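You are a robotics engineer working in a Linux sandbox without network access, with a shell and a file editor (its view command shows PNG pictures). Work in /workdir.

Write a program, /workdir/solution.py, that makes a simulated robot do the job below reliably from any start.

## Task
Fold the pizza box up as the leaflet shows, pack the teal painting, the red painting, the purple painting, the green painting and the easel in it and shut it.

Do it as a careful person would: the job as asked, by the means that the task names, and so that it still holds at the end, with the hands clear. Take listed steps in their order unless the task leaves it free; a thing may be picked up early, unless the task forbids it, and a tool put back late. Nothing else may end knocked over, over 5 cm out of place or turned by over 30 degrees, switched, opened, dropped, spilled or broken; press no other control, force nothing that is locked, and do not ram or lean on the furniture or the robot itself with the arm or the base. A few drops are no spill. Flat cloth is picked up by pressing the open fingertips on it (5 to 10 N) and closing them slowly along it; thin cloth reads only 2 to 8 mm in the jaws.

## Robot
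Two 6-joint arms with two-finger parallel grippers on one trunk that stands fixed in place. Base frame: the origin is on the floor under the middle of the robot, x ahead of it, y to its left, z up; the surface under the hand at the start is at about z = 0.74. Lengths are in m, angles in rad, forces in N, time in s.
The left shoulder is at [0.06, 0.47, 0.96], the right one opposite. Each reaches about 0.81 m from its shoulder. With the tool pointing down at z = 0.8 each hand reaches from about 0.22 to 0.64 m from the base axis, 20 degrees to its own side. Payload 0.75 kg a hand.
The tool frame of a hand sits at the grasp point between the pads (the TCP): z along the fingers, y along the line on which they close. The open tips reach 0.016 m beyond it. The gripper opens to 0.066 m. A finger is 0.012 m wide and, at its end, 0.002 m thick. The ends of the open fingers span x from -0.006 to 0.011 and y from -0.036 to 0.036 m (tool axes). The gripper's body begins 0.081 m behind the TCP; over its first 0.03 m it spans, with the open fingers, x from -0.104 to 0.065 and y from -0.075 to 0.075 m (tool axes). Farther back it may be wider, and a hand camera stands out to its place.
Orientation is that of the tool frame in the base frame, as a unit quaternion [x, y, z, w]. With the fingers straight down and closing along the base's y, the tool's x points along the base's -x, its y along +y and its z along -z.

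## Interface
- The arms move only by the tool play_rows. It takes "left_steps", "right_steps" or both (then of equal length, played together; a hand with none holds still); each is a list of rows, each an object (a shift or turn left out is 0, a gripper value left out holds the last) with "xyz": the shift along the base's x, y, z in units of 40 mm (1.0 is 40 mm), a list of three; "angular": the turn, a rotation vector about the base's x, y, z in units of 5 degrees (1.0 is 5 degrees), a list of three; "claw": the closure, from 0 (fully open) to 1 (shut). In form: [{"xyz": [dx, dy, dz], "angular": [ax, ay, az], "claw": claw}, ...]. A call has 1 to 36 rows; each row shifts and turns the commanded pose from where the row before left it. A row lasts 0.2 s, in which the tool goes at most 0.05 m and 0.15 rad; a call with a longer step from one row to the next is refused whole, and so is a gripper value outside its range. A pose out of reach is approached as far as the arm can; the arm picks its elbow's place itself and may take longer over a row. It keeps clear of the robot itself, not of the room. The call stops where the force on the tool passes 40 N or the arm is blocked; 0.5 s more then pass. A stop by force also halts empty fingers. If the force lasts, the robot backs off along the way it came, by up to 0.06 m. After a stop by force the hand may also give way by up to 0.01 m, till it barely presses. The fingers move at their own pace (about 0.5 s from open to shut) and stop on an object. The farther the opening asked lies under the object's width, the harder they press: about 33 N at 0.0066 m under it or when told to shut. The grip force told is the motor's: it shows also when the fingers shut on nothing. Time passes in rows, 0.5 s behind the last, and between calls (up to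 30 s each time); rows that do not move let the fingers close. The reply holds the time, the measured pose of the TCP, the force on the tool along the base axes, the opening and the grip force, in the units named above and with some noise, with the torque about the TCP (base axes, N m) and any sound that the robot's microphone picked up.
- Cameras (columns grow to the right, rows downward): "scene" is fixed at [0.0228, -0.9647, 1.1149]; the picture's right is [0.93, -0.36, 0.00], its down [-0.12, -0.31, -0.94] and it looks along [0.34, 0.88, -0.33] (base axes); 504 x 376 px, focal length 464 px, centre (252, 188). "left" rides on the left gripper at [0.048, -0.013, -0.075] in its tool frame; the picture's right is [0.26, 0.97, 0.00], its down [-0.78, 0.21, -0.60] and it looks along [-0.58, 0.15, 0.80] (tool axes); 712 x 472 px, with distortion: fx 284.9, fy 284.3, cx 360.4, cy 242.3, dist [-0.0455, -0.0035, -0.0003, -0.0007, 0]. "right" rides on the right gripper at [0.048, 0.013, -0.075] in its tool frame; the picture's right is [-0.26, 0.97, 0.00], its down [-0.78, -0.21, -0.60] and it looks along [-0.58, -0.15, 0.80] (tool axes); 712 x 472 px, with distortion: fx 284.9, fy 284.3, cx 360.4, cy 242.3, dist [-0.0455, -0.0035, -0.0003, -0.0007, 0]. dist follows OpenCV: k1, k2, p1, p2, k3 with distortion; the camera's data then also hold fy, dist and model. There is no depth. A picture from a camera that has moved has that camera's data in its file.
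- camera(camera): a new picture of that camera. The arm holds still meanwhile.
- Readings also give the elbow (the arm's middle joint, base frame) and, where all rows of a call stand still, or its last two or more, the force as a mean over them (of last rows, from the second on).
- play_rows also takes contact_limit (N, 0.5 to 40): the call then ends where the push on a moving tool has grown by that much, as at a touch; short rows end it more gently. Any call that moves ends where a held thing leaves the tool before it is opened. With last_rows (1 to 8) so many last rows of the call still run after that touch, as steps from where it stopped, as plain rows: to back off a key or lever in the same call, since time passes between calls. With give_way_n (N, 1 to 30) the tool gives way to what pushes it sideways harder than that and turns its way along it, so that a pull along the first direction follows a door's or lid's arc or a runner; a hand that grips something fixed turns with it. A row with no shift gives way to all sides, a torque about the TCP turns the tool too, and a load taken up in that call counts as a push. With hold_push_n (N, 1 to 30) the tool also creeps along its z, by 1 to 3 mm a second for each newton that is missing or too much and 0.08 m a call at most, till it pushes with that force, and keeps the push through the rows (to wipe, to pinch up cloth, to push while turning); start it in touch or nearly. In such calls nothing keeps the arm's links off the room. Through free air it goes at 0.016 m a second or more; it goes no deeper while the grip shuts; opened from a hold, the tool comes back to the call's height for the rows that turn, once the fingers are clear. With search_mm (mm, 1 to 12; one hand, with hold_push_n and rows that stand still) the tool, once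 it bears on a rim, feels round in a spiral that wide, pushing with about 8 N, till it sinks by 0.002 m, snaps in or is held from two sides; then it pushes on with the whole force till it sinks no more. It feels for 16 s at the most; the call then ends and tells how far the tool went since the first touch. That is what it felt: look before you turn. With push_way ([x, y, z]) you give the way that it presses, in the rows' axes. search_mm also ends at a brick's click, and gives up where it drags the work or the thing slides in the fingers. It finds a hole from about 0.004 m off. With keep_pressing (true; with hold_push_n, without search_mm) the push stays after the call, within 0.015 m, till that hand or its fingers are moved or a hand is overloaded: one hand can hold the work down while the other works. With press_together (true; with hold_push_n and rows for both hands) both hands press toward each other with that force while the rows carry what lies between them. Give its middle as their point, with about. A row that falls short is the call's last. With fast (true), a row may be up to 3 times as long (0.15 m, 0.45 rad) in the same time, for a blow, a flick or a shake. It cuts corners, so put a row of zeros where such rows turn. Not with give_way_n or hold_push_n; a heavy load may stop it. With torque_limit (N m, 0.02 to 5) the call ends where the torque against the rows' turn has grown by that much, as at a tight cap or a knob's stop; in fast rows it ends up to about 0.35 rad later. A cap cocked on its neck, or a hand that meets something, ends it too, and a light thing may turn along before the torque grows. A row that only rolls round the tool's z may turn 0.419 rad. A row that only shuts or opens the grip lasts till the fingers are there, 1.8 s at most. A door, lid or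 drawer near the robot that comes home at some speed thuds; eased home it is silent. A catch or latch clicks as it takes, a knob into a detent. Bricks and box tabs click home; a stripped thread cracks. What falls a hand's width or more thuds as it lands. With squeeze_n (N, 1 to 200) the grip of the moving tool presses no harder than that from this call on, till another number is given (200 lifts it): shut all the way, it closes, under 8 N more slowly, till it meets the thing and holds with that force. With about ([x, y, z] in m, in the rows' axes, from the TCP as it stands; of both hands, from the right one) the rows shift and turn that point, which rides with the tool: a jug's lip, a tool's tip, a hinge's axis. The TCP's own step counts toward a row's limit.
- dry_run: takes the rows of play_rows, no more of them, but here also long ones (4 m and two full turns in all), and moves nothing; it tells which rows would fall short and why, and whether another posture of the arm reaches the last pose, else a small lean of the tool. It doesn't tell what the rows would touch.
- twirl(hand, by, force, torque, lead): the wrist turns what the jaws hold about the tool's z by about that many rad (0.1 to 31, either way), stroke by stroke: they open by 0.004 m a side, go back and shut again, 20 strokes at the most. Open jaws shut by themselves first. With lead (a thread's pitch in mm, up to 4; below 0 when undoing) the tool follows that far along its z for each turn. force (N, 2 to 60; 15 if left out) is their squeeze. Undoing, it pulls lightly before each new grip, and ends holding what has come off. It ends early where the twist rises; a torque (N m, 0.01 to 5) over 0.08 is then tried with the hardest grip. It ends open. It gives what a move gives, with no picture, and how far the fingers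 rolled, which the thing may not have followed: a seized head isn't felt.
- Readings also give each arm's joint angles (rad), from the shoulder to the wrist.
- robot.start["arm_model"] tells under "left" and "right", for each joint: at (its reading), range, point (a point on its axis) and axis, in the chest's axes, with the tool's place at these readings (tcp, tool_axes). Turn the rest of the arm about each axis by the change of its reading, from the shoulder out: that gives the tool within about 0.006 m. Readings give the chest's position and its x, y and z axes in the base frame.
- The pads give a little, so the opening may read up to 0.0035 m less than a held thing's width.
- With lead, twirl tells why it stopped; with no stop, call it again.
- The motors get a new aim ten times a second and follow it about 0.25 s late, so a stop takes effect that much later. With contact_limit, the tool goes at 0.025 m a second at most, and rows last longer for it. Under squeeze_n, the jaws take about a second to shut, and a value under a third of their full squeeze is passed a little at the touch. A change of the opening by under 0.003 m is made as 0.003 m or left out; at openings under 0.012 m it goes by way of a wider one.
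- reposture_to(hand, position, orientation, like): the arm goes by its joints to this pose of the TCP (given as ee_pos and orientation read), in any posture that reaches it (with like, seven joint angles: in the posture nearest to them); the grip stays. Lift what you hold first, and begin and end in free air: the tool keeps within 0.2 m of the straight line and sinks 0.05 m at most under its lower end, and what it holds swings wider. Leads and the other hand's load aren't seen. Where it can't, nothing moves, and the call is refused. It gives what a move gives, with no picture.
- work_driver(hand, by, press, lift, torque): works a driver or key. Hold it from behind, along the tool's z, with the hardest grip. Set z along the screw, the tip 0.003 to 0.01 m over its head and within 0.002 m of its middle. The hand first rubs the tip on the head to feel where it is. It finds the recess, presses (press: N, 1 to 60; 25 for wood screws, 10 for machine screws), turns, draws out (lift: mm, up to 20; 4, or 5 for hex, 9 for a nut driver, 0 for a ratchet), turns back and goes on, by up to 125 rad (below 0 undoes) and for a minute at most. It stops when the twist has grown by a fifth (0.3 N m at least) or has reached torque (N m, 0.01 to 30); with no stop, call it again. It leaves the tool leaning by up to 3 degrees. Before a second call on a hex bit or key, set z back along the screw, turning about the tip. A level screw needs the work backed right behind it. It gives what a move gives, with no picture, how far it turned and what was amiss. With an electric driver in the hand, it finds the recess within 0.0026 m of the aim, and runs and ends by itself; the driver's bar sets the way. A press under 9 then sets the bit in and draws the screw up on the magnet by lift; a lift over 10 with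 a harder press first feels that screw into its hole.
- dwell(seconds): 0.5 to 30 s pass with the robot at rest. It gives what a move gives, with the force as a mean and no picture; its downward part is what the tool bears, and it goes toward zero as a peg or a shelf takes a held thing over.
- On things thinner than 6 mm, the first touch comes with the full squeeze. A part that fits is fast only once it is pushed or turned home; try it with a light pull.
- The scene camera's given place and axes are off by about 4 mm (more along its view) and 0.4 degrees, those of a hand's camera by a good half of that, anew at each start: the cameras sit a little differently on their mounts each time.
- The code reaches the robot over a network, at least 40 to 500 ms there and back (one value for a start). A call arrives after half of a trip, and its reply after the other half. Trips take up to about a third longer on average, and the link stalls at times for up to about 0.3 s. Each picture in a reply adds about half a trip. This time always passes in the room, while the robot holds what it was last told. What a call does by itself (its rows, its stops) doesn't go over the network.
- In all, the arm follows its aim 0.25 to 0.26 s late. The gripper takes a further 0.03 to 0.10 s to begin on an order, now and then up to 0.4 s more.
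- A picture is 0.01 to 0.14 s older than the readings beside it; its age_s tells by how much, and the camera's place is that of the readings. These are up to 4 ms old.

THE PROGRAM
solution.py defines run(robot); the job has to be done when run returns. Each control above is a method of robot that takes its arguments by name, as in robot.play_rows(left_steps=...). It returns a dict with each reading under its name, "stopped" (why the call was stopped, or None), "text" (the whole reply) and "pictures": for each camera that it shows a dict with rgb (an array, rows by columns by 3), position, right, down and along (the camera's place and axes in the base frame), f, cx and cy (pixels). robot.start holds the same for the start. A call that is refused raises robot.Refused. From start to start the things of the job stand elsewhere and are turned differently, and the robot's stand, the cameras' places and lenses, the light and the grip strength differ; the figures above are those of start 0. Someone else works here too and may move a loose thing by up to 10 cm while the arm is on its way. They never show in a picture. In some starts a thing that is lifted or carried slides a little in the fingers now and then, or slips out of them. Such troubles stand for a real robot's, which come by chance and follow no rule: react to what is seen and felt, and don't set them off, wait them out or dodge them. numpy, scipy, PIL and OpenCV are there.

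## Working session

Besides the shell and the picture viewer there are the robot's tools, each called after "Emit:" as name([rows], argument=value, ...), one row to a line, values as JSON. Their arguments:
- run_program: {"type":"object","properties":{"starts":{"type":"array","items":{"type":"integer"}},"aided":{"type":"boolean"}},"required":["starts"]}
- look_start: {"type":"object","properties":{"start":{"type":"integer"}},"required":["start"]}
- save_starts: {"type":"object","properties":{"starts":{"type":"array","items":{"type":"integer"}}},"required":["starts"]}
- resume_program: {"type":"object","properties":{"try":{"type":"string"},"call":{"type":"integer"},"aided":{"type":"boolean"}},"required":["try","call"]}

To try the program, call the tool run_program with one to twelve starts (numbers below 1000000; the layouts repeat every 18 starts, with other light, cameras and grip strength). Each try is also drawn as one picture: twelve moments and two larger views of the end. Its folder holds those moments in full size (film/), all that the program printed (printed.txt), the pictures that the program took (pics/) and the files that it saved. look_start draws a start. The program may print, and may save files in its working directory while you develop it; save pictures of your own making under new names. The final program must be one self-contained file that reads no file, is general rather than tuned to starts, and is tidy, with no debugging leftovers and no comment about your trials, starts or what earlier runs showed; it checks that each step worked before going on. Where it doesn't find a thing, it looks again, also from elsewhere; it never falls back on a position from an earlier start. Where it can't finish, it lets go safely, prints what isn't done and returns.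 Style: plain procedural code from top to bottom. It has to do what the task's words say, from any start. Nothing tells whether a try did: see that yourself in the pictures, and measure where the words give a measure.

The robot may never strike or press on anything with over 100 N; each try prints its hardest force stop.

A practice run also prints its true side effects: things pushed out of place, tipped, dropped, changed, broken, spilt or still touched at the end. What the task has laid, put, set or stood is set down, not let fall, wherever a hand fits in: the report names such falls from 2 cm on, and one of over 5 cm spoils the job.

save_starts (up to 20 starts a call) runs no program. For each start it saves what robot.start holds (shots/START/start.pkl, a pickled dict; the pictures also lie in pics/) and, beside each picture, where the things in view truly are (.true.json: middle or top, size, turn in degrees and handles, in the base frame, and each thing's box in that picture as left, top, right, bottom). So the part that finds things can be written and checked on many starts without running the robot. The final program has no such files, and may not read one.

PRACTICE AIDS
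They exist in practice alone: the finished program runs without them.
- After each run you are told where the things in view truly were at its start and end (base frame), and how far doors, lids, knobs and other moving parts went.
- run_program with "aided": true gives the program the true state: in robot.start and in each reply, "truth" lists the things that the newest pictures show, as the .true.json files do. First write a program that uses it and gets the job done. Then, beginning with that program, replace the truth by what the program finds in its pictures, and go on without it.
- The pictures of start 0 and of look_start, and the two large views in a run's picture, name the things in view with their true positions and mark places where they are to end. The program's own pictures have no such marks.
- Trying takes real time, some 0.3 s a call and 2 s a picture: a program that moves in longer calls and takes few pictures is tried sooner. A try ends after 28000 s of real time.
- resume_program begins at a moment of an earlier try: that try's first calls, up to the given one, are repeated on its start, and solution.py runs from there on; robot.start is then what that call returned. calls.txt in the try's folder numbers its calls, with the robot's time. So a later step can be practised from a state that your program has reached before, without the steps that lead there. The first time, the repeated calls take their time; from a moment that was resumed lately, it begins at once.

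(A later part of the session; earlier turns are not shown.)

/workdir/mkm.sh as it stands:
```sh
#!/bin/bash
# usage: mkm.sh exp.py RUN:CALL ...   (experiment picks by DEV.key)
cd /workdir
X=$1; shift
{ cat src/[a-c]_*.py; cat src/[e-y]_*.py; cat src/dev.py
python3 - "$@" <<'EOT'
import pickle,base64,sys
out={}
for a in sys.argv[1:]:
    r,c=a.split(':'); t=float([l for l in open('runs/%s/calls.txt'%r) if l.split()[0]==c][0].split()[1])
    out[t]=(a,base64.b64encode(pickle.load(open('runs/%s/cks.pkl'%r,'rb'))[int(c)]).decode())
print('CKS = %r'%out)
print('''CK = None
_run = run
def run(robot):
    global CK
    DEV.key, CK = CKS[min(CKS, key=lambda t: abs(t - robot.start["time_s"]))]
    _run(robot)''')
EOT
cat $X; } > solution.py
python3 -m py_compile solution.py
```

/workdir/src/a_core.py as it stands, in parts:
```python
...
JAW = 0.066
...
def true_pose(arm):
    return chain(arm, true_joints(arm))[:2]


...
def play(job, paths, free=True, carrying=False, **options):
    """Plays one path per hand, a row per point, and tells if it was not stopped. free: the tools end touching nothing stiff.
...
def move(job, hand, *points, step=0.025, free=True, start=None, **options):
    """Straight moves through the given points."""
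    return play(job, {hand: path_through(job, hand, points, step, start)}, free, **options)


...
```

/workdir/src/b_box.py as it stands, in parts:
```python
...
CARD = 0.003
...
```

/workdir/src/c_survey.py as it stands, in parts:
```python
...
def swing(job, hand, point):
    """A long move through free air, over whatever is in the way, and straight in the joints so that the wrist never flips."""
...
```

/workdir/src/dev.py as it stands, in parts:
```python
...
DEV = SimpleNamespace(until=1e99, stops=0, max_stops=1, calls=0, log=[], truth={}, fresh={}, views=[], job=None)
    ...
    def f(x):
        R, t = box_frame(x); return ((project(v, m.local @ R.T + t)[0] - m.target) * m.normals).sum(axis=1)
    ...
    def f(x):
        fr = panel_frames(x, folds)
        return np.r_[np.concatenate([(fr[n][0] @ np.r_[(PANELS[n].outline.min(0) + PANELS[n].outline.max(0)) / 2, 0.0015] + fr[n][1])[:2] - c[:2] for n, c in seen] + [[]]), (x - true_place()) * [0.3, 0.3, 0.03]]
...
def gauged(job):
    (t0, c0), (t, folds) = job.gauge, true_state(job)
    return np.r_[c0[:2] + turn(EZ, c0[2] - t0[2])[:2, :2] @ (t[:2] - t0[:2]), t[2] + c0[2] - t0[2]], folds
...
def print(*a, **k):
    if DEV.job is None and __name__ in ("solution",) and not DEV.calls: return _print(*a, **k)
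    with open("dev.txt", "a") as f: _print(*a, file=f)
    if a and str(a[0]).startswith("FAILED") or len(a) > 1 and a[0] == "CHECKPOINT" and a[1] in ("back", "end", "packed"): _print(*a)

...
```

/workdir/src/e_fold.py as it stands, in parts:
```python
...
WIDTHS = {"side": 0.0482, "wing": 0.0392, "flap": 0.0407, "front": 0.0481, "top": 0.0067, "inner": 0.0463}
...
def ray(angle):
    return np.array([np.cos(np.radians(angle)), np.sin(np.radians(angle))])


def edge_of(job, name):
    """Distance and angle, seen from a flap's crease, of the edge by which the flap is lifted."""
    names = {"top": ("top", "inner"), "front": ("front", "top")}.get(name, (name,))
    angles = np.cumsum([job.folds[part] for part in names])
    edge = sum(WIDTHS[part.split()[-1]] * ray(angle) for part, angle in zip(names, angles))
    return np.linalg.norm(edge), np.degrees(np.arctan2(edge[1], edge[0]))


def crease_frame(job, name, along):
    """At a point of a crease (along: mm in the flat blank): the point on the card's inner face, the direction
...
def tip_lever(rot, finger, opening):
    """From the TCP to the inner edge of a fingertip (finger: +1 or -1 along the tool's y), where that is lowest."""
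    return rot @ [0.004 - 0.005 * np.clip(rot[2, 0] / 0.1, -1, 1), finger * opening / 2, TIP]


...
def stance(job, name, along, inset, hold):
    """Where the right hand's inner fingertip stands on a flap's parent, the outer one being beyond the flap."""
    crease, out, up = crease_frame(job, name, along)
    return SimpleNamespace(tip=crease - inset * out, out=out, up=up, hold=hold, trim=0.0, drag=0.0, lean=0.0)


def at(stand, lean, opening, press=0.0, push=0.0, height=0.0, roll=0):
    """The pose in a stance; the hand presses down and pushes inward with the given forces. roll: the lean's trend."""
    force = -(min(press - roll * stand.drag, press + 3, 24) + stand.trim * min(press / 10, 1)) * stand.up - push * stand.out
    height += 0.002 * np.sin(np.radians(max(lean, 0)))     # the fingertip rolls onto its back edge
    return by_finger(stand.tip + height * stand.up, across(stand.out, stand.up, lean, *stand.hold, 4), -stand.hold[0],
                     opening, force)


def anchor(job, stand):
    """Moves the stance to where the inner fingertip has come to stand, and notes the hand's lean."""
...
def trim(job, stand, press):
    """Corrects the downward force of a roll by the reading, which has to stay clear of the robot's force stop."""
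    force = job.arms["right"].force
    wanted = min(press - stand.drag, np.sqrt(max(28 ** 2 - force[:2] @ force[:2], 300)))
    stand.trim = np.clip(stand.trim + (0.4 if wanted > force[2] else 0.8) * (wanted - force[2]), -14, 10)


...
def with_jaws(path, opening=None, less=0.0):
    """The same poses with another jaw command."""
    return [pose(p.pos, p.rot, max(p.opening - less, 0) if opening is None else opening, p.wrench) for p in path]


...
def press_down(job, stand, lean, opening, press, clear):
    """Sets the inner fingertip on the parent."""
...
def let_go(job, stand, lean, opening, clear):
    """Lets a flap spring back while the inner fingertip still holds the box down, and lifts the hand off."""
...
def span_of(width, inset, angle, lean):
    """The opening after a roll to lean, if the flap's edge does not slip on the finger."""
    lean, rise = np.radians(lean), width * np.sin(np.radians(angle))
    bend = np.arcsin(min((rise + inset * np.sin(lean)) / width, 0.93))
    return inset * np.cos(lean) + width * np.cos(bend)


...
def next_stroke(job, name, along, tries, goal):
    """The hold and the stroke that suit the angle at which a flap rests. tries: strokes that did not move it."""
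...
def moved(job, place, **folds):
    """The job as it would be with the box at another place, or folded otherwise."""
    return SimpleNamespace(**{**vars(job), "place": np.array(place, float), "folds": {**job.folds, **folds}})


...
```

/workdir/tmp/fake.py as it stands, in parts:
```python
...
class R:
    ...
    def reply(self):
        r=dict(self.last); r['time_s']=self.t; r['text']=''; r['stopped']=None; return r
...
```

```bash
cd /workdir && grep -c SLIPPED runs/09[45]_*/dev.txt | grep -v ":0"; for r in 094_start20 095_start30; do awk '/CHECKPOINT cal/{f=1} /CHECKPOINT sides/{f=0} f' runs/$r/dev.txt | cut -c1-130; done; grep -E "^(10[0-9]|11[0-9]|12[0-9]) " runs/095_start30/calls.txt | awk 'NR%5==0'
```

```text
runs/094_start18/dev.txt:1
runs/095_start44/dev.txt:1
CHECKPOINT cal call 40 t 98 424 -177 y-22 t0 | 
42 locate 420 -178 y-23 err [ 0.4 -0.5  0. ] n86 s0.98 d0.9 fs 0/0
-- far side (-1, 0) 0.3
56 slip 22 [126 -1 19.5][88 -1 4.9] op41 gf0 F[3 5 23] 424 -177 y-23 t0 | s4,0
60 locate 419 -178 y-23 err [ 0.4 -1.   0. ] n119 s0.99 d1.1 fs 7/4
-- far side (-1, 0) 0.3
79 locate 416 -179 y-22 err [ 0.9 -0.5 -0. ] n123 s0.98 d1.1 fs 13/13
-- far side (-1, 0) 0.31
98 locate 408 -179 y-23 err [ 0.7  0.2 -0.1] n79 s1.00 d1.4 fs 25/25
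-- far side (-1, 0) 0.35
106 lift 46 [119 -0 33.8][84 0 5.6] op45 gf3 F[4 3 13] 409 -178 y-22 t0 | s74,0
110 locate 405 -179 y-23 err [ 0.5 -0.1 -0. ] n65 s1.00 d1.6 fs 38/38
-- far side (-1, 0) 0.36
118 lift 36 [102 1 26.7][75 2 5.0] op35 gf0 F[4 4 14] 409 -178 y-22 t0 | s102,0
122 locate 404 -179 y-23 err [ 0.2 -0.3 -0.1] n80 s1.00 d1.3 fs 52/52
-- far side (-1, 0) 0.41
132 hook 155 op 15.5 [82 -2 15.8][70 -1 5.3] op16 gf2 F[5 1 18] 408 -179 y-22 t0 | s137,0 fe-6,0 be-6,0
136 locate 403 -179 y-23 err [ 0.  -0.1 -0.1] n99 s0.93 d1.0 fs 79/78
-- far side (-1, 0) 0.41
  STOP 144 stopped in row 8 (right hand): the held thing left the tool; the commanded pose is now the
146 hook 161 op 18.9 [76 -1 17.8][62 -1 5.1] op19 gf0 F[7 -0 25] 402 -178 y-22 t0 | s143,0 fe-19,0 be-19,0
150 locate 398 -178 y-22 err [ 0.2 -0.2 -0.1] n78 s0.82 d1.2 fs 84/84
152 overview 397 -178 y-22 err [-0.3  0.9  0. ] n293 s0.88 d0.6 fs 83/84
154 locate 398 -179 y-23 err [ 0.4 -0.9 -0.5] n131 s0.90 d1.5 
161 locate 399 -247 y-3 err [-0.5 -1.  -0. ] n150 s0.95 d0.8 fs 83/83 ns 0/0
-- near side (1, 0) 0.27
174 slip 14 [-87 1 4.7][-131 1 14.7] op45 gf0 F[-1 -3 20] 403 -246 y-2 t0 | s83,0 fe-7,0 be-7,0
178 locate 398 -248 y-3 err [-0.5 -1.2  0. ] n150 s0.98 d0.9 fs 84/83 ns 0/0
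-- near side (1, 0) 0.24
190 slip 14 [-88 -1 4.6][-131 -1 14.4] op45 gf0 F[0 1 19] 402 -246 y-2 t0 | s83,0 fe-7,0 be-7,0
194 locate 398 -247 y-3 err [-0.3 -0.9 -0. ] n150 s0.98 d0.9 fs 83/83 ns 1/0
-- near side (1, 0) 0.25
207 slip 14 [-86 -3 4.6][-130 -3 14.9] op45 gf0 F[-3 -3 18] 405 -245 y-2 t0 | s83,1 fe-7,0 be-7,0
211 locate 402 -246 y-3 err [-0.3 -1.  -0.1] n148 s0.94 d1.0 fs 83/83 ns 1/1
-- near side (1, 0) 0.32
230 locate 409 -246 y-4 err [-0.1 -0.8  0. ] n127 s0.94 d1.0 fs 83/83 ns 12/12
-- near side (1, 0) 0.34
249 locate 418 -247 y-4 err [-0.4 -0.5  0. ] n113 s0.94 d0.9 fs 81/83 ns 27/26
-- near side (1, 0) 0.36
256 lift 46 [-77 -1 4.8][-111 -1 31.6] op43 gf0 F[-13 -8 29] 422 -246 y-4 t0 | s83,90 fe-7,0 be-7,0
260 locate 418 -248 y-4 err [-0.4 -1.8 -0.1] n110 s0.93 d1.0 fs 83/83 ns 46/45
-- near side (-1, 0) 0.36
270 hook 155 op 13.7 [-82 -2 15.5][-71 -2 5.5] op15 gf6 F[-10 -6 23] 423 -246 y-4 t0 | s83,142 fe-7,-15 be-7,-15
274 locate 420 -247 y-4 err [-0.1 -2.  -0. ] n130 s1.00 d1.4 fs 82/83 ns 82/82
-- near side (-1, 0) 0.36
  STOP 281 stopped in row 9 (right hand): the held thing left the tool; the commanded pose is now the
283 hook 161 op 18.9 [-96 -7 16.9][-83 -6 5.1] op18 gf0 F[-5 -3 18] 457 -250 y-9 t0 | s82,120 fe-7,-3 be-7,-3
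287 locate 452 -252 y-9 err [-1.6 -0.9  0.3] n123 s0.90 d2.1 fs 82/82 ns 84/83
289 overview 452 -250 y-9 err [-1.1  0.6  0.1] n444 s0.87 d0.6 fs 81/82 ns 84/83
CHECKPOINT cal call 49 t 120 324 -139 y28 t0 | 
51 locate 323 -141 y28 err [ 1.1 -1.9 -0.2] n83 s1.00 d0.9 fs -0/0
-- far side (-1, 0) 0.15
69 locate 315 -146 y28 err [ 1.2 -1.4 -0.1] n117 s1.00 d1.2 fs 13/13
-- far side (-1, 0) 0.13
87 locate 308 -152 y28 err [ 1.2 -1.2 -0.2] n79 s1.00 d1.3 fs 31/30
-- far side (-1, 0) 0.11
93 lift 43 [109 -2 28.9][77 -2 3.1] op41 gf0 F[9 1 10] 308 -152 y28 t0 | s94,0
97 locate 305 -155 y28 err [ 1.1 -1.6 -0.2] n78 s1.00 d1.4 fs 51/50
-- far side (-1, 0) 0.1
104 hook 155 op 15.0 [80 -2 14.0][68 -2 3.2] op17 gf6 F[8 -0 22] 304 -155 y28 t0 | s145,0 fe-24,0 be-24,0
109 locate 301 -157 y28 err [ 1.  -1.4 -0.2] n56 s0.81 d2.1 fs 85/84
111 overview 301 -156 y28 err [ 0.8 -0.8 -0.1] n258 s0.87 d0.7 fs 85/84
113 locate 302 -156 y28 err [ 1.3 -0.5 -0.3] n122 s0.87 d2.5 
115 overview 302 -156 y28 err [ 1.2 -0.8 -0.2] n323 s0.88 d0.7 
122 locate 397 -245 y-2 err [ 0.  -0.6 -0.2] n150 s0.98 d0.9 fs 85/84 ns 0/0
-- near side (1, 0) 0.22
135 slip 14 [-88 -1 2.4][-131 -2 12.1] op44 gf0 F[-5 -2 22] 399 -245 y-2 t0 | s84,0 fe-9,0 be-9,0
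139 locate 396 -245 y-2 err [ 0.1 -0.6 -0.2] n147 s0.99 d0.9 fs 85/84 ns 1/0
-- near side (1, 0) 0.21
153 slip 22 [-86 -2 2.4][-126 -3 16.9] op42 gf0 F[-4 -2 22] 399 -245 y-2 t0 | s84,4 fe-9,0 be-9,0
157 locate 397 -245 y-2 err [ 0.4 -0.4 -0.2] n143 s0.97 d0.9 fs 85/84 ns 4/4
-- near side (1, 0) 0.22
174 locate 404 -245 y-3 err [ 0.2 -0.7 -0.2] n111 s0.92 d0.9 fs 85/84 ns 13/12
-- near side (1, 0) 0.33
191 locate 415 -245 y-4 err [ 0.1 -1.1 -0.1] n96 s0.82 d0.9 fs 85/84 ns 20/19
193 overview 416 -244 y-4 err [ 0.7 -0.6 -0.2] n350 s0.92 d0.4 fs 84/84 ns 18/19
-- near side (1, 0) 0.35
210 locate 430 -248 y-5 err [ 0.2 -0.8 -0.2] n97 s0.84 d1.0 fs 83/84 ns 29/28
212 overview 430 -247 y-5 err [ 0.7 -0.6 -0.4] n344 s0.91 d0.4 fs 83/84 ns 28/28
-- near side (1, 0) 0.38
219 lift 45 [-76 -0 2.3][-111 0 29.8] op44 gf0 F[-14 -9 32] 431 -247 y-5 t0 | s84,87 fe-9,0 be-9,0
223 locate 431 -248 y-5 err [ 0.1 -0.6 -0.2] n103 s0.87 d1.0 fs 84/84 ns 44/43
-- near side (-1, 0) 0.34
230 hook 155 op 13.0 [-81 -2 12.4][-70 -2 2.6] op15 gf6 F[-10 -7 27] 432 -247 y-5 t0 | s84,142 fe-9,-15 be-9,-15
234 locate 431 -249 y-5 err [ 0.5 -2.8 -0.3] n123 s0.97 d1.4 fs 84/84 ns 83/82
-- near side (-1, 0) 0.34
241 hook 161 op 18.9 [-64 -4 14.7][-51 -4 2.7] op18 gf0 F[-12 -7 24] 434 -246 y-5 t0 | s84,156 fe-9,-64 be-9,-64
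245 locate 431 -248 y-5 err [ 0.3 -2.4 -0.1] n116 s0.91 d1.6 fs 83/84 ns 92/91
104 271.1 s dwell
109 288.3 s camera
114 301.3 s play_rows
119 314.8 s play_rows
124 329.9 s play_rows
129 336.9 s play_rows
```

```bash
cd /workdir && cat > dev/x39.py <<'EOF'
name,along="near side",0
def state(job,stand,tag):
    arm=job.arms['right']; pl,f=gauged(job); p,rr=true_pose(arm); j=moved(job,pl,**f)
    cr,o,up=crease_frame(j,name,along); sg=np.sign(rr[:,1]@o); w=WIDTHS[name.split()[-1]]
    lean=np.degrees(np.arctan2(rr[:,2]@o,-rr[:,2]@up))
    tips=[p+tip_lever(rr,s,arm.opening)-cr for s in (-sg,sg)]; t2=np.array([[t@o,t@up] for t in tips])
    e=np.array([0,-CARD/2])+w*ray(f[name]); s=(e-t2[1])@ray(lean+90)
    print(DEV.calls,tag,'l%.2f t%.1f s%.2f op%.1f g%.1f'%(lean,f[name],s*1e3,arm.opening*1e3,job.reply['right_finger_force']),'F %.0f %.0f'%(arm.force@o,arm.force[2]),'T %.2f'%(np.array(job.reply['right_torque'])@np.cross(o,up)),'in %.1f %.2f out %.1f %.2f'%tuple(t2.ravel()*1e3))
    return t2
def fine_pry(job,hold,lean,stages,chunk):
    arm, (width, angle), press, push = job.arms["right"], edge_of(job, name), 24, 4
    stand = stance(job, name, along, JAW - 0.004 - width * np.cos(np.radians(angle)), hold)
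    press_down(job, stand, lean, JAW, 8, width * np.sin(np.radians(angle)) + 0.012); state(job,stand,'down')
    stand.tip = stand.tip - 0.003 * stand.out
    play(job, {"right": with_jaws([at(stand, lean, JAW - 0.005, 8, 3)] * 4, JAW - 0.007)}, free=False, squeeze_n=8)
    anchor(job, stand)
    for share in (0.6, 0.85, 1):
        play(job, {"right": with_jaws([at(stand, lean, arm.opening, share * press, share * push)] * 2, JAW - 0.007)}, free=False)
        stand.trim -= max(arm.force[2] - share * press - 1, 0)
    state(job,stand,'pressed')
    inset = arm.opening - width * np.cos(np.radians(angle))
    for end, squeeze in stages:
        path = [at(stand, k, span_of(width, inset, angle, k + 3), press, push, roll=np.clip((k + 3) / 2, 0, 1))
                for k in np.r_[lean, lean, np.arange(lean, end, 1.0 if end < 15 else 1.4), end, end, end]]
        n = chunk if end==14 else 99
        for i in range(0,len(path),n):
            done = play(job, {"right": with_jaws(path[i:i+n], less=0.014)}, free=False, squeeze_n=squeeze); state(job,stand,'e%d'%end)
            if arm.opening < path[-1].opening - 0.011: break
        if arm.opening < path[-1].opening - 0.011: break
        trim(job, stand, 28)
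        lean = end
    let_go(job, stand, lean / 3, JAW, 0.045); state(job,stand,'rest')
def both_touch(job,hold):
    width=edge_of(job,name)[0]
    stand = stance(job, name, along, JAW - 0.004 - width, hold)
    press_down(job, stand, 0, JAW, 8, 0.012); state(job,stand,'l0')
    for k in (0,-1,-2,-3,-4,-5,-6,-7,-5,-3,-1):
        play(job,{"right":[at(stand,k,JAW,14)]*3},free=False); state(job,stand,'k%d'%k)
    move(job,"right",at(stand,-1,JAW,height=0.03),step=0.01)
def experiment(job):
    DEV.max_stops=8
    hold, room, stroke = next_stroke(job, name, along, 0, 0); firm=0.55/0.0482
    stages = ((0.5, 0.75 * firm), (7, firm), (14, firm), (22, 0.88 * firm))
    swing(job, "right", at(stance(job, name, along, 0.012, hold), 0, JAW, height=0.09))
    both_touch(job,hold)
    fine_pry(job,hold,-3,stages,1)
EOF
./mkm.sh dev/x39.py 095_start30:122
```

```text
(no output)
```

Emit:
resume_program(try="095_start30", call=122, aided=true)

```text
start 30: the program ran to its end; ended at 384 s after 34 calls; force stops 1, the hardest at 46 N; side effects: none; picture: runs/099_start30/film.png
truly, at the start (base frame, m): pizza box middle [0.324, -0.139, 0.741], turned -152.0 degrees; teal painting middle [0.312, 0.22, 0.757], turned -14.0 degrees; pizza box inside top [0.325, -0.14, 0.743], turned -152.0 degrees; red painting middle [0.4, 0.198, 0.757], turned -13.0 degrees; purple painting middle [0.336, 0.312, 0.757], turned -15.0 degrees; green painting middle [0.423, 0.291, 0.757], turned -12.0 degrees; easel middle [0.402, 0.394, 0.758], turned -14.0 degrees; mini painting board middle [0.379, 0.302, 0.744], turned -14.0 degrees; pizza box left front ear middle [0.374, 0.022, 0.741], turned to -0.0 degrees (shut 90.0, open 0.0); pizza box front wall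 middle [0.269, -0.037, 0.741], turned to -0.0 degrees (shut 90.0, open 0.0); pizza box left side middle [0.43, -0.082, 0.741], turned to 0.0 degrees (shut 90.0, open 0.0); pizza box wall top middle [0.256, -0.013, 0.741], turned to -0.0 degrees (shut 90.0, open 0.0); pizza box inner wall middle [0.243, 0.011, 0.741], turned to 0.0 degrees (shut 90.0, open 0.0); pizza box left back ear middle [0.485, -0.183, 0.741], turned to 0.0 degrees (shut 90.0, open 0.0); pizza box back wall middle [0.379, -0.241, 0.741], turned to -0.0 degrees (shut 90.0, open 0.0); pizza box right front ear middle [0.162, -0.093, 0.741], turned to -0.0 degrees (shut 90.0, open 0.0)
truly, at the end (base frame, m): pizza box middle [0.401, -0.248, 0.742], turned 178.0 degrees; teal painting middle [0.312, 0.22, 0.757], turned -14.0 degrees; pizza box inside top [0.401, -0.249, 0.743], turned 178.0 degrees; red painting middle [0.4, 0.198, 0.757], turned -13.0 degrees; purple painting middle [0.336, 0.312, 0.757], turned -15.0 degrees; green painting middle [0.423, 0.291, 0.757], turned -12.0 degrees; easel middle [0.402, 0.394, 0.758], turned -14.0 degrees; pizza box right side middle [0.281, -0.244, 0.742], turned to 0.1 degrees (shut 90.0, open 0.0); pizza box right back ear middle [0.277, -0.359, 0.742], turned to 0.2 degrees (shut 90.0, open 0.0); pizza box right front ear middle [0.284, -0.126, 0.742], turned to 0.0 degrees (shut 90.0, open 0.0); pizza box back wall middle [0.398, -0.363, 0.742], turned to -0.0 degrees (shut 90.0, open 0.0); pizza box front wall middle [0.405, -0.132, 0.742], turned to 0.0 degrees (shut 90.0, open 0.0); pizza box wall top middle [0.406, -0.104, 0.742], turned to -0.0 degrees (shut 90.0, open 0.0); pizza box inner wall middle [0.407, -0.078, 0.742], turned to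 -0.0 degrees (shut 90.0, open 0.0); pizza box left side middle [0.5, -0.251, 0.766], turned to 84.0 degrees (shut 90.0, open 0.0); pizza box right lid wing middle [0.284, -0.473, 0.742], turned to 0.0 degrees (shut 90.0, open 0.0)
truly, parts that move: pizza box left front ear turns from 90 (shut) to 0 (open) degrees: -0 at the start, -23.9 to -0 on the way, -8.7 at the end; pizza box front wall turns from 90 (shut) to 0 (open) degrees: -0 at the start, -0 to 0.1 on the way, 0 at the end; pizza box left side turns from 90 (shut) to 0 (open) degrees: 0 at the start, 0 to 144.9 on the way, 84 at the end; pizza box wall top turns from 90 (shut) to 0 (open) degrees: -0 at the start, -0 to -0 on the way, -0 at the end; pizza box inner wall turns from 90 (shut) to 0 (open) degrees: 0 at the start, 0 to 0 on the way, -0 at the end; pizza box left back ear turns from 90 (shut) to 0 (open) degrees: 0 at the start, -23.9 to 0 on the way, -8.7 at the end; pizza box back wall turns from 90 (shut) to 0 (open) degrees: -0 at the start, -0 to -0 on the way, -0 at the end; pizza box right front ear turns from 90 (shut) to 0 (open) degrees: -0 at the start, -0 to 0.1 on the way, 0 at the end
```

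```bash
cd /workdir; cat runs/099_start30/dev.txt
```

```text
125 l0 l0.11 t0.0 s-0.74 op66.0 g0.0 F -2 4 T 0.01 in -13.9 -0.87 out 52.1 -0.75
126 k0 l0.10 t0.0 s-0.74 op66.0 g0.2 F -3 9 T -0.50 in -13.8 -0.87 out 52.2 -0.76
127 k-1 l-0.39 t0.0 s-0.04 op66.0 g0.1 F -3 13 T -0.36 in -13.9 -1.03 out 52.1 -1.49
128 k-2 l-1.31 t0.0 s1.10 op65.8 g0.1 F -2 16 T -0.40 in -14.0 -1.18 out 51.8 -2.68
129 k-3 l-2.31 t0.0 s2.28 op65.8 g0.0 F -3 17 T 0.71 in -13.9 -1.27 out 51.8 -3.93
130 k-4 l-3.22 t0.0 s2.22 op65.8 g0.1 F -3 19 T 0.90 in -14.0 -0.22 out 51.7 -3.92
131 k-5 l-4.30 t0.0 s2.15 op66.0 g0.1 F -1 28 T 1.22 in -14.2 1.04 out 51.6 -3.91
132 k-6 l-5.22 t0.0 s1.95 op66.0 g0.0 F -0 33 T 1.43 in -14.0 2.23 out 51.8 -3.78
  STOP 133 stopped in row 3 (right hand): the force on the tool passed its limit at 46 N (the reading
133 k-7 l-6.22 t0.0 s1.80 op65.8 g0.1 F -1 4 T 0.29 in -13.6 3.44 out 51.8 -3.70
134 k-5 l-5.13 t0.0 s1.99 op65.3 g0.1 F 3 25 T 0.67 in -13.3 2.02 out 51.8 -3.82
135 k-3 l-3.05 t0.0 s2.11 op65.0 g0.0 F -0 17 T 0.37 in -13.2 -0.34 out 51.7 -3.80
136 k-1 l-0.90 t0.0 s0.63 op66.0 g0.1 F 3 16 T -0.68 in -13.0 -1.17 out 53.0 -2.21
139 down l-2.95 t0.0 s2.14 op65.8 g0.0 F -1 4 T -0.04 in -16.7 -0.29 out 49.0 -3.68
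143 pressed l-2.79 t-0.0 s2.45 op58.5 g0.1 F -2 21 T 0.73 in -11.3 -1.05 out 47.1 -3.90
144 e0 l0.03 t3.3 s2.50 op54.3 g7.4 F 4 20 T -0.71 in -7.5 -1.25 out 46.8 -1.22
145 e7 l6.53 t10.6 s2.25 op53.8 g10.4 F 6 23 T -0.87 in -7.4 -1.17 out 46.0 4.95
146 e14 l6.61 t10.7 s2.27 op53.8 g10.1 F 4 27 T -0.62 in -7.5 -1.20 out 45.9 5.00
147 e14 l6.61 t10.6 s2.19 op53.8 g10.7 F 3 31 T -0.78 in -7.5 -1.20 out 46.0 5.00
148 e14 l6.61 t10.6 s2.19 op53.8 g10.1 F 4 30 T -0.77 in -7.5 -1.20 out 46.0 5.00
149 e14 l7.35 t11.5 s2.19 op53.8 g10.0 F 7 28 T -0.97 in -7.4 -1.14 out 46.0 5.74
150 e14 l8.33 t12.6 s2.12 op53.8 g9.7 F 8 29 T -0.98 in -7.2 -1.07 out 46.1 6.73
151 e14 l9.39 t13.6 s1.87 op53.8 g10.1 F 8 26 T -0.95 in -7.2 -0.99 out 45.9 7.78
152 e14 l10.37 t14.6 s1.54 op53.6 g10.2 F 5 25 T -0.88 in -7.3 -0.79 out 45.4 8.86
153 e14 l10.78 t14.6 s1.06 op53.6 g9.8 F 6 26 T -0.88 in -7.4 -0.72 out 45.3 9.31
154 e14 l11.85 t0.1 s-12.06 op43.4 g0.1 F 3 21 T -0.58 in -6.7 -0.61 out 35.7 8.30
156 rest l2.04 t0.1 s-49.09 op66.0 g0.1 F 1 -6 T -0.06 in -8.0 45.71 out 58.0 48.05
```

```bash
cd /workdir && wc -l src/*.py && cat mk.sh mkm.sh mkz.sh show.sh && cat src/a_core.py
```

```text
   371 src/a_core.py
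   270 src/b_box.py
   113 src/b_track.py
   199 src/c_survey.py
   167 src/dev.py
   441 src/e_fold.py
   179 src/f_hem.py
   197 src/g_lid.py
   120 src/h_find.py
   191 src/i_pack.py
    29 src/j_main.py
  2277 total
#!/bin/bash
# usage: mk.sh exp.py [checkpoint.pkl | runfolder call]
cd /workdir
{ cat src/[a-c]_*.py; cat src/[e-y]_*.py 2>/dev/null; cat src/dev.py
if [ -n "$3" ]; then python3 -c "
import pickle,base64
print('CK = %r' % base64.b64encode(pickle.load(open('runs/$2/cks.pkl','rb'))[$3]).decode())"
elif [ -n "$2" ]; then echo "CK = '$(base64 -w0 $2)'"; else echo "CK = None"; fi
cat $1; } > solution.py
python3 -m py_compile solution.py
#!/bin/bash
# usage: mkm.sh exp.py RUN:CALL ...   (experiment picks by DEV.key)
cd /workdir
X=$1; shift
{ cat src/[a-c]_*.py; cat src/[e-y]_*.py; cat src/dev.py
python3 - "$@" <<'EOT'
import pickle,base64,sys
out={}
for a in sys.argv[1:]:
    r,c=a.split(':'); t=float([l for l in open('runs/%s/calls.txt'%r) if l.split()[0]==c][0].split()[1])
    out[t]=(a,base64.b64encode(pickle.load(open('runs/%s/cks.pkl'%r,'rb'))[int(c)]).decode())
print('CKS = %r'%out)
print('''CK = None
_run = run
def run(robot):
    global CK
    DEV.key, CK = CKS[min(CKS, key=lambda t: abs(t - robot.start["time_s"]))]
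    _run(robot)''')
EOT
cat $X; } > solution.py
python3 -m py_compile solution.py
#!/bin/bash
cat > /workdir/dev/z2.py <<EOT
def experiment(job):
    DEV.max_stops=14; DEV.until=$(( $(date +%s) + ${1:-80}*60 )); t0=time.time()
    survey(job); look(job,'scene'); set_gauge(job); checkpoint(job,'cal')
    fold_sides(job); checkpoint(job,'sides')
    fold_ears(job); checkpoint(job,'ears')
    fold_front(job); checkpoint(job,'front')
    fold_wings(job); crease_back(job); checkpoint(job,'back')
    pack_things(job); checkpoint(job,'packed')
    close_box(job)
    withdraw(job); look(job,'scene'); checkpoint(job,'end'); print('real',time.time()-t0,'cpu',time.process_time())
EOT
cd /workdir && ./mk.sh dev/z2.py
#!/bin/bash
# usage: show.sh RUN [pattern]
for d in /workdir/runs/$1_*; do echo "## $d"; grep -E "${2:-.}" $d/dev.txt | cut -c1-${3:-170}; done
"""Fold a pizza box from its flat blank, pack four paintings and an easel in it, and shut it."""
import re
from types import SimpleNamespace

import cv2
import numpy as np
from scipy.ndimage import map_coordinates
from scipy.optimize import least_squares
from scipy.spatial.distance import cdist
from scipy.spatial.transform import Rotation

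HANDS = ("left", "right")
JOINTS = [0, 1, 3, 4, 5, 6]     # the third of the seven listed joints is a dummy
TABLE = 0.74
TABLE_TINT = np.array([0.975, 0.99, 1.035])
TIP = 0.0152                    # the fingertips lie this far beyond the TCP
JAW = 0.066
EX, EY, EZ = np.eye(3)
DOWN = np.diag([-1.0, 1.0, -1.0])
BODY_X = 0.185                  # the hands have to stay ahead of the robot's body
SHADE_X = 0.215                 # nearer than this, the body hides or darkens the table
BOARD = np.array([0.3, 0.22, 0.009])
LEAFLET_X = 0.53                # beyond this the leaflet stands, leaning back
HULL = np.array([[0, 78, -72], [0, -78, -72], [0, 78, -96], [0, -78, -96], [60, 0, -75], [-104, 0, -120], [0, 0, 15]]) / 1000
# Balls that cover a hand: middle in the tool frame, radius.
BALLS = np.array([[4, 0, 2, 14], [0, 0, -35, 32], [0, 55, -84, 30], [0, -55, -84, 30], [0, 0, -84, 32], [52, 0, -82, 28],
                  [-50, 0, -120, 32], [-82, 0, -120, 30], [0, 0, -130, 42], [0, 0, -190, 45]]) / 1000


class Failed(Exception):
    """A step could not be done."""


# ---------------------------------------------------------------- rotations

def turn(axis, angle):
    """Rotation matrix about a unit axis (angle in rad)."""
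    x, y, z = axis
    c, s = np.cos(angle), np.sin(angle)
    k = 1 - c
    return np.array([[c + x * x * k, x * y * k - z * s, x * z * k + y * s],
                     [y * x * k + z * s, c + y * y * k, y * z * k - x * s],
                     [z * x * k - y * s, z * y * k + x * s, c + z * z * k]])


def deg(axis, angle):
    return turn(axis, np.radians(angle))


def from_vec(vec):
    angle = np.linalg.norm(vec)
    return turn(np.asarray(vec) / angle, angle) if angle > 1e-12 else np.eye(3)


def to_vec(rot):
    vec = 0.5 * np.array([rot[2, 1] - rot[1, 2], rot[0, 2] - rot[2, 0], rot[1, 0] - rot[0, 1]])
    sine, cosine = np.linalg.norm(vec), 0.5 * (np.trace(rot) - 1)
    if cosine < -0.9:
        return Rotation.from_matrix(rot).as_rotvec()
    return vec * (np.arctan2(sine, cosine) / sine) if sine > 1e-12 else vec


def nearest_rotation(matrix):
    u, _, vt = np.linalg.svd(matrix)
    return u @ vt


def unit(vec):
    return np.asarray(vec, float) / np.linalg.norm(vec)


def mm(*values):
    return np.array(values, float) / 1000


# ---------------------------------------------------------------- arm model

# The tool rests short of its command: per joint by friction (against the last motion) and by sag.
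# Parameters: command offset (6), friction (6), sag per N m (4), friction per N m (2).
LAG_GUESS = 1e-3 * np.array([0, 0, 0, 0, 0, 0, 2.4, 4, 8.3, 2.2, 3.6, 2.6, -2.1, -2.4, -11, -6, 1.25, -0.55])
LAG_SPREAD = 1e-3 * np.array([4, 4, 4, 10, 10, 10, 1, 2.5, 2.5, 1, 1.5, 1, 0.4, 0.6, 3, 2, 0.3, 0.3])
# The readings are off by joint zeros (6) and flex per N m (2); the camera by its mount (3 + 3).
FLAW_GUESS = np.r_[np.zeros(6), -0.0008, -0.0014, np.zeros(6)]
FLAW_SPREAD = np.r_[0.01, 0.015, 0.015, 0.04, 0.04, 0.05, 0.0006, 0.001, [0.002] * 3, [0.004] * 3]
STIFFNESS = np.array([215, 215, 200, 45, 48, 35.0])     # N m / rad


def claw_for(opening):
    return float(np.clip(1 - opening / JAW, 0, 1))


def make_arm(start, hand):
    model = start["arm_model"][hand]
    chest, origin = np.array(start["chest axes"]).T, np.array(start["chest position"])
    axes = np.array(model["axis"])[JOINTS] @ chest.T
    arm = SimpleNamespace(
        hand=hand, at=np.array(model["at"])[JOINTS], limits=np.array(model["range"])[JOINTS],
        points=np.array(model["point"])[JOINTS] @ chest.T + origin,
        axes=axes / np.linalg.norm(axes, axis=1)[:, None], tcp=chest @ model["tcp"] + origin,
        tool=nearest_rotation(chest @ np.array(model["tool_axes"]).T),
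        flaw=FLAW_GUESS.copy(), lag=LAG_GUESS.copy(), lag_cov=np.diag(LAG_SPREAD ** 2), side=np.zeros(6),
        aim=None, anchor=None)
    read_arm(arm, start)
    arm.command = command_for(arm, arm.q)
    arm.claw = claw_for(arm.opening)
    return arm


def chain(arm, q):
    """TCP position and rotation, and each joint's point and axis, at these joint angles."""
    rot, shift, points, axes = np.eye(3), np.zeros(3), [], []
    for point, axis, angle in zip(arm.points, arm.axes, q - arm.at):
        points.append(rot @ point + shift)
        axes.append(rot @ axis)
        rot = rot @ turn(axis, angle)
        shift = points[-1] - rot @ point
    return rot @ arm.tcp + shift, rot @ arm.tool, np.array(points), np.array(axes)


def jacobian(pos, points, axes):
    return np.vstack([np.cross(axes, pos - points).T, axes.T])


def solve_joints(arm, pos, rot, q):
    """Joint angles near q for a pose, and what is left of the pose error."""
    for _ in range(50):
        p, r, points, axes = chain(arm, q)
        error = np.r_[pos - p, to_vec(rot @ r.T)]
        if np.abs(error).max() < 2e-5:
            break
        jac = jacobian(p, points, axes)
        step = np.linalg.solve(jac.T @ jac + 1e-5 * np.eye(6), jac.T @ error)
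        q = np.clip(q + step * min(1, 0.3 / np.abs(step).max()), *arm.limits.T)
    return q, np.abs(error).max()


def weight_torques(arm, q):
    pos, rot, points, axes = chain(arm, q)
    torques = np.zeros(6)
    for count, centre, mass in ((2, (points[1] + points[2]) / 2, 0.8), (3, (points[2] + points[4]) / 2, 0.9),
                                (6, pos - 0.13 * rot[:, 2], 1.0)):
        lever = centre - points[:count]
        torques[:count] += 9.81 * mass * (axes[:count, 1] * lever[:, 0] - axes[:count, 0] * lever[:, 1])
    return torques


def joint_error(flaw, torques):
    """True joint angles less the read ones."""
    return flaw[:6] + np.r_[0, flaw[6:8] * (torques[1:3] - [7.0, 4.0]), 0, 0, 0]


def read_arm(arm, reply):
    hand = arm.hand
    arm.read = np.array(reply[hand + "_ee_pos"]), Rotation.from_quat(reply[hand + "_orientation"]).as_matrix()
    arm.q = solve_joints(arm, *arm.read, np.array(reply[hand + "_joint angles"])[JOINTS])[0]
    arm.opening = reply[hand + "_opening"]
    arm.force = np.array(reply[hand + "_ft_force"])


def true_joints(arm):
    return arm.q + joint_error(arm.flaw, weight_torques(arm, arm.q))


def true_pose(arm):
    return chain(arm, true_joints(arm))[:2]


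def lag_terms(arm, q, side):
    """Matrix from the lag parameters to the command's lead over the pose (position, rotation)."""
    pos, rot, points, axes = chain(arm, q)
    jac, torques = jacobian(pos, points, axes), weight_torques(arm, q)
    offset = np.eye(6)
    offset[3:, 3:] = rot
    return pos, rot, jac, np.hstack([offset, jac * side, (jac * torques)[:, 1:5], (jac * side * np.abs(torques))[:, 1:3]])


def command_for(arm, q, wrench=np.zeros(6)):
    """The command for a pose. While the tool presses, friction is not allowed for, so that the force stays steady."""
    pos, rot, jac, terms = lag_terms(arm, q, arm.side * max(1 - np.linalg.norm(wrench[:3]) / 8, 0))
    lead = terms @ arm.lag + jac @ (jac.T @ wrench / STIFFNESS)
    return pos + lead[:3], from_vec(lead[3:]) @ rot


def friction_at(arm, tip, a, b):
    """The force that the joints' friction takes from a fingertip that stands still while the tool turns from a to b."""
    q = solve_joints(arm, a.pos, a.rot, posture_for(arm, a.pos, a.rot))[0]
    side = np.clip((solve_joints(arm, b.pos, b.rot, q)[0] - q) / 0.02, -1, 1)
    lead = side * (arm.lag[6:12] + np.r_[0, arm.lag[16:] * np.abs(weight_torques(arm, q)[1:3]), 0, 0, 0])
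    jac = jacobian(tip, *chain(arm, q)[2:])[:3]
    return np.linalg.solve(jac / STIFFNESS @ jac.T, jac @ lead)


def learn_lag(arm):
    """Kalman update of the lag model from a move that ended in free air."""
    pos, rot, _, terms = lag_terms(arm, arm.q, arm.side)
    lead = np.r_[arm.command[0] - pos, to_vec(arm.command[1] @ rot.T)]
    cov = arm.lag_cov + np.diag(np.r_[[0.0005] * 3, [0.001] * 3, np.zeros(12)] ** 2)
    spread = terms @ cov @ terms.T + np.diag(np.r_[[0.0006] * 3, [0.0025] * 3] ** 2)
    surprise = lead - terms @ arm.lag
    if surprise @ np.linalg.solve(spread, surprise) > 60:
        cov = cov + np.diag(np.r_[surprise[:3], [np.linalg.norm(surprise[3:])] * 3, np.zeros(12)] ** 2)
        spread = terms @ cov @ terms.T + np.diag(np.r_[[0.0006] * 3, [0.0025] * 3] ** 2)
    gain = cov @ terms.T @ np.linalg.inv(spread)
    arm.lag = arm.lag + gain @ surprise
    arm.lag_cov = cov - gain @ terms @ cov


# ---------------------------------------------------------------- motion

def take_reply(job, reply):
    job.reply = reply
    job.clicked |= "click" in reply["text"]
    for arm in job.arms.values():
        read_arm(arm, reply)
    return reply


def pose(pos, rot, opening=None, wrench=np.zeros(6)):
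    """A point of a path: true TCP pose, jaw opening, and the force and torque that the tool is to exert."""
    return SimpleNamespace(pos=np.array(pos, float), rot=rot, opening=opening, wrench=wrench)


def commands_along(arm, path):
    """Commanded poses that make the true tool follow a path, with friction and sag allowed for,
    and the rows that each needs: while the tool presses, no joint is to turn fast."""
    q_true, anchor, commands = true_joints(arm), arm.anchor if arm.aim else arm.q, []
    for point in path:
        before, (q_true, miss) = q_true, solve_joints(arm, point.pos, point.rot, q_true)
        if miss > 0.003:
            raise Failed("the %s arm cannot reach %s" % (arm.hand, np.round(point.pos, 3)))
        q = q_true - joint_error(arm.flaw, weight_torques(arm, q_true))
        reverse = (q - anchor) * arm.side < -0.0015
        onward = ((q - anchor) * arm.side > 0) | ((arm.side == 0) & (np.abs(q - anchor) > 0.0015))
        arm.side = np.where(reverse | onward, np.sign(q - anchor), arm.side)
        anchor = np.where(reverse | onward, q, anchor)
        commands.append((*command_for(arm, q, point.wrench), point.opening, point.wrench.any() * np.abs(q_true - before).max() / 0.07))
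    arm.aim, arm.anchor = path[-1], anchor
    return commands


def rows_for(job, paths):
    """The rows of each hand for paths of equal length, and the number of the point that each row goes to."""
    commands = {hand: commands_along(job.arms[hand], path) for hand, path in paths.items()}
    rows, numbers = {hand: [] for hand in paths}, []
    for number, aims in enumerate(zip(*commands.values())):
        steps = {}
        for hand, (pos, rot, opening, _) in zip(paths, aims):
            arm = job.arms[hand]
            claw = arm.claw if opening is None else claw_for(opening)
            steps[hand] = pos - arm.command[0], to_vec(rot @ arm.command[1].T), claw
            arm.command, arm.claw = (pos, rot), claw
        parts = 1 + int(max(max(np.linalg.norm(shift) / 0.048, np.linalg.norm(spin) / 0.145, aim[3])
                            for (shift, spin, _), aim in zip(steps.values(), aims)))
        numbers += [number] * parts
        for hand, (shift, spin, claw) in steps.items():
            rows[hand] += [{"xyz": (shift / 0.04 / parts).tolist(),
                            "angular": (np.degrees(spin) / 5 / parts).tolist(), "claw": claw}] * parts
    return rows, numbers


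def play(job, paths, free=True, carrying=False, **options):
    """Plays one path per hand, a row per point, and tells if it was not stopped. free: the tools end touching nothing stiff.
    Card that slides in the jaws can be taken for a lost load: unless a thing is carried, the paths then go on."""
    count = max(len(path) for path in paths.values())
    paths = {hand: path + path[-1:] * (count - len(path)) for hand, path in paths.items()}
    rows, numbers = rows_for(job, paths)
    for first in range(0, len(numbers), 36):
        steps = {hand + "_steps": hand_rows[first:first + 36] for hand, hand_rows in rows.items()}
        reply = take_reply(job, job.robot.play_rows(**steps, **options))
        if reply["stopped"] or "out of reach" in reply["text"]:
            for arm in [job.arms[hand] for hand in HANDS if hand in paths or hand + " hand" in (reply["stopped"] or "")]:
                arm.side, arm.aim = np.zeros(6), None
                arm.command, arm.claw = command_for(arm, arm.q), arm.claw if carrying else claw_for(arm.opening)
                arm.lag_cov[:6, :6] += np.diag(LAG_SPREAD[:6] ** 2)
            slid = re.search(r"row (\d+).*held thing left", reply["stopped"] or "")
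            if slid and not carrying:
                number = numbers[min(first + int(slid[1]), len(numbers)) - 1]
                return play(job, {hand: path[number:] + path[-1:] for hand, path in paths.items()}, free, **options)
            return False
    if free:
        for hand in paths:
            learn_lag(job.arms[hand])
            job.arms[hand].aim = None
    return True


def between(a, b, step, ease=False):
    """Points from a (left out) to b, at most step metres or 6 * step rad apart."""
    spin = to_vec(b.rot @ a.rot.T)
    size = max(np.linalg.norm(b.pos - a.pos) / step, np.linalg.norm(spin) / min(6 * step, 0.13),
               np.linalg.norm(b.wrench[:3] - a.wrench[:3]) / (1500 * step))
    jaws = a.opening is not None and b.opening is not None
    if jaws:
        size = max(size, abs(b.opening - a.opening) / (2 * step))
    shares = list(np.linspace(0, 1, int(size) + 2)[1:])
    if ease and size > 1:
        shares[-1:] = [1 - 0.4 * shares[0], 1 - 0.1 * shares[0], 1]
    return [pose(a.pos + t * (b.pos - a.pos), from_vec(t * spin) @ a.rot,
                 a.opening + t * (b.opening - a.opening) if jaws else b.opening, a.wrench + t * (b.wrench - a.wrench))
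            for t in shares]


def path_through(job, hand, points, step, start=None):
    last, path = start or job.arms[hand].aim or pose(*true_pose(job.arms[hand])), []
    for index, point in enumerate(points):
        path += between(last, point, step, ease=index == len(points) - 1 and step > 0.008)
        last = point
    return path


def move(job, hand, *points, step=0.025, free=True, start=None, **options):
    """Straight moves through the given points."""
    return play(job, {hand: path_through(job, hand, points, step, start)}, free, **options)


def settle(job, hand, point, tolerance=0.0008):
    """Corrects what is left of the position error in free air."""
    for _ in range(3):
        if np.linalg.norm(true_pose(job.arms[hand])[0] - point.pos) < tolerance:
            break
        play(job, {hand: [point] * 2})


def posture_for(arm, pos, rot):
    """A first guess of the joints for a pose: elbow up, wrist bent down."""
    wrist = pos - 0.2 * rot[:, 2] - arm.points[1]
    q = np.array([np.arctan2(wrist[1], wrist[0]) * arm.axes[0, 2], 0.4, 1.4, 0.0, 1.2, 0.0])
    reached = chain(arm, q)[1]
    lean = np.cross(reached[:, 2], rot[:, 2])
    spin = to_vec(rot @ (from_vec(lean) @ reached).T)
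    q[5] = np.clip(spin @ rot[:, 2] * np.sign(chain(arm, q)[3][5] @ reached[:, 2]), -3, 3)
    return q


def balls_of(arm, q):
    """Middles and radii of balls that cover a hand and its forearm."""
    pos, rot, points, _ = chain(arm, q)
    forearm = points[4] + np.linspace(0, 1, 6)[:, None] * (points[2] - points[4])
    return np.vstack([pos + BALLS[:, :3] @ rot.T, forearm]), np.r_[BALLS[:, 3], [0.045] * 6]


def balls_now(job, hand):
    return balls_of(job.arms[hand], true_joints(job.arms[hand]))


def balls_along(arm, points):
    """The balls that cover an arm at all these poses."""
    q, balls = posture_for(arm, points[0].pos, points[0].rot), []
    for point in points:
        q = solve_joints(arm, point.pos, point.rot, q)[0]
        balls.append(balls_of(arm, q))
    return np.vstack([middles for middles, _ in balls]), np.concatenate([radii for _, radii in balls])


def gap_between(a, b):
    return (cdist(a[0], b[0]) - a[1][:, None] - b[1][None]).min()


def ease_of(arm, points, other=None):
    """The least room (rad) along a path to a joint limit, a singular posture, the robot's body or the other
    arm's balls; below 0: no way."""
    q, room = posture_for(arm, points[0].pos, points[0].rot), 0.5
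    for point in points[:1] + [p for a, b in zip(points, points[1:]) for p in between(a, b, 0.03)]:
        q, miss = solve_joints(arm, point.pos, point.rot, q)
        if miss > 0.001:
            return -1 - miss
        gap = (point.pos + HULL @ point.rot.T)[:, 0].min() - BODY_X
        if other:
            gap = min(gap, gap_between(balls_of(arm, q), other) / 2)
        room = min(room, (q - arm.limits[:, 0]).min(), (arm.limits[:, 1] - q).min(), q[2] - 0.4, abs(q[4]) - 0.15, 20 * gap)
    return room
```

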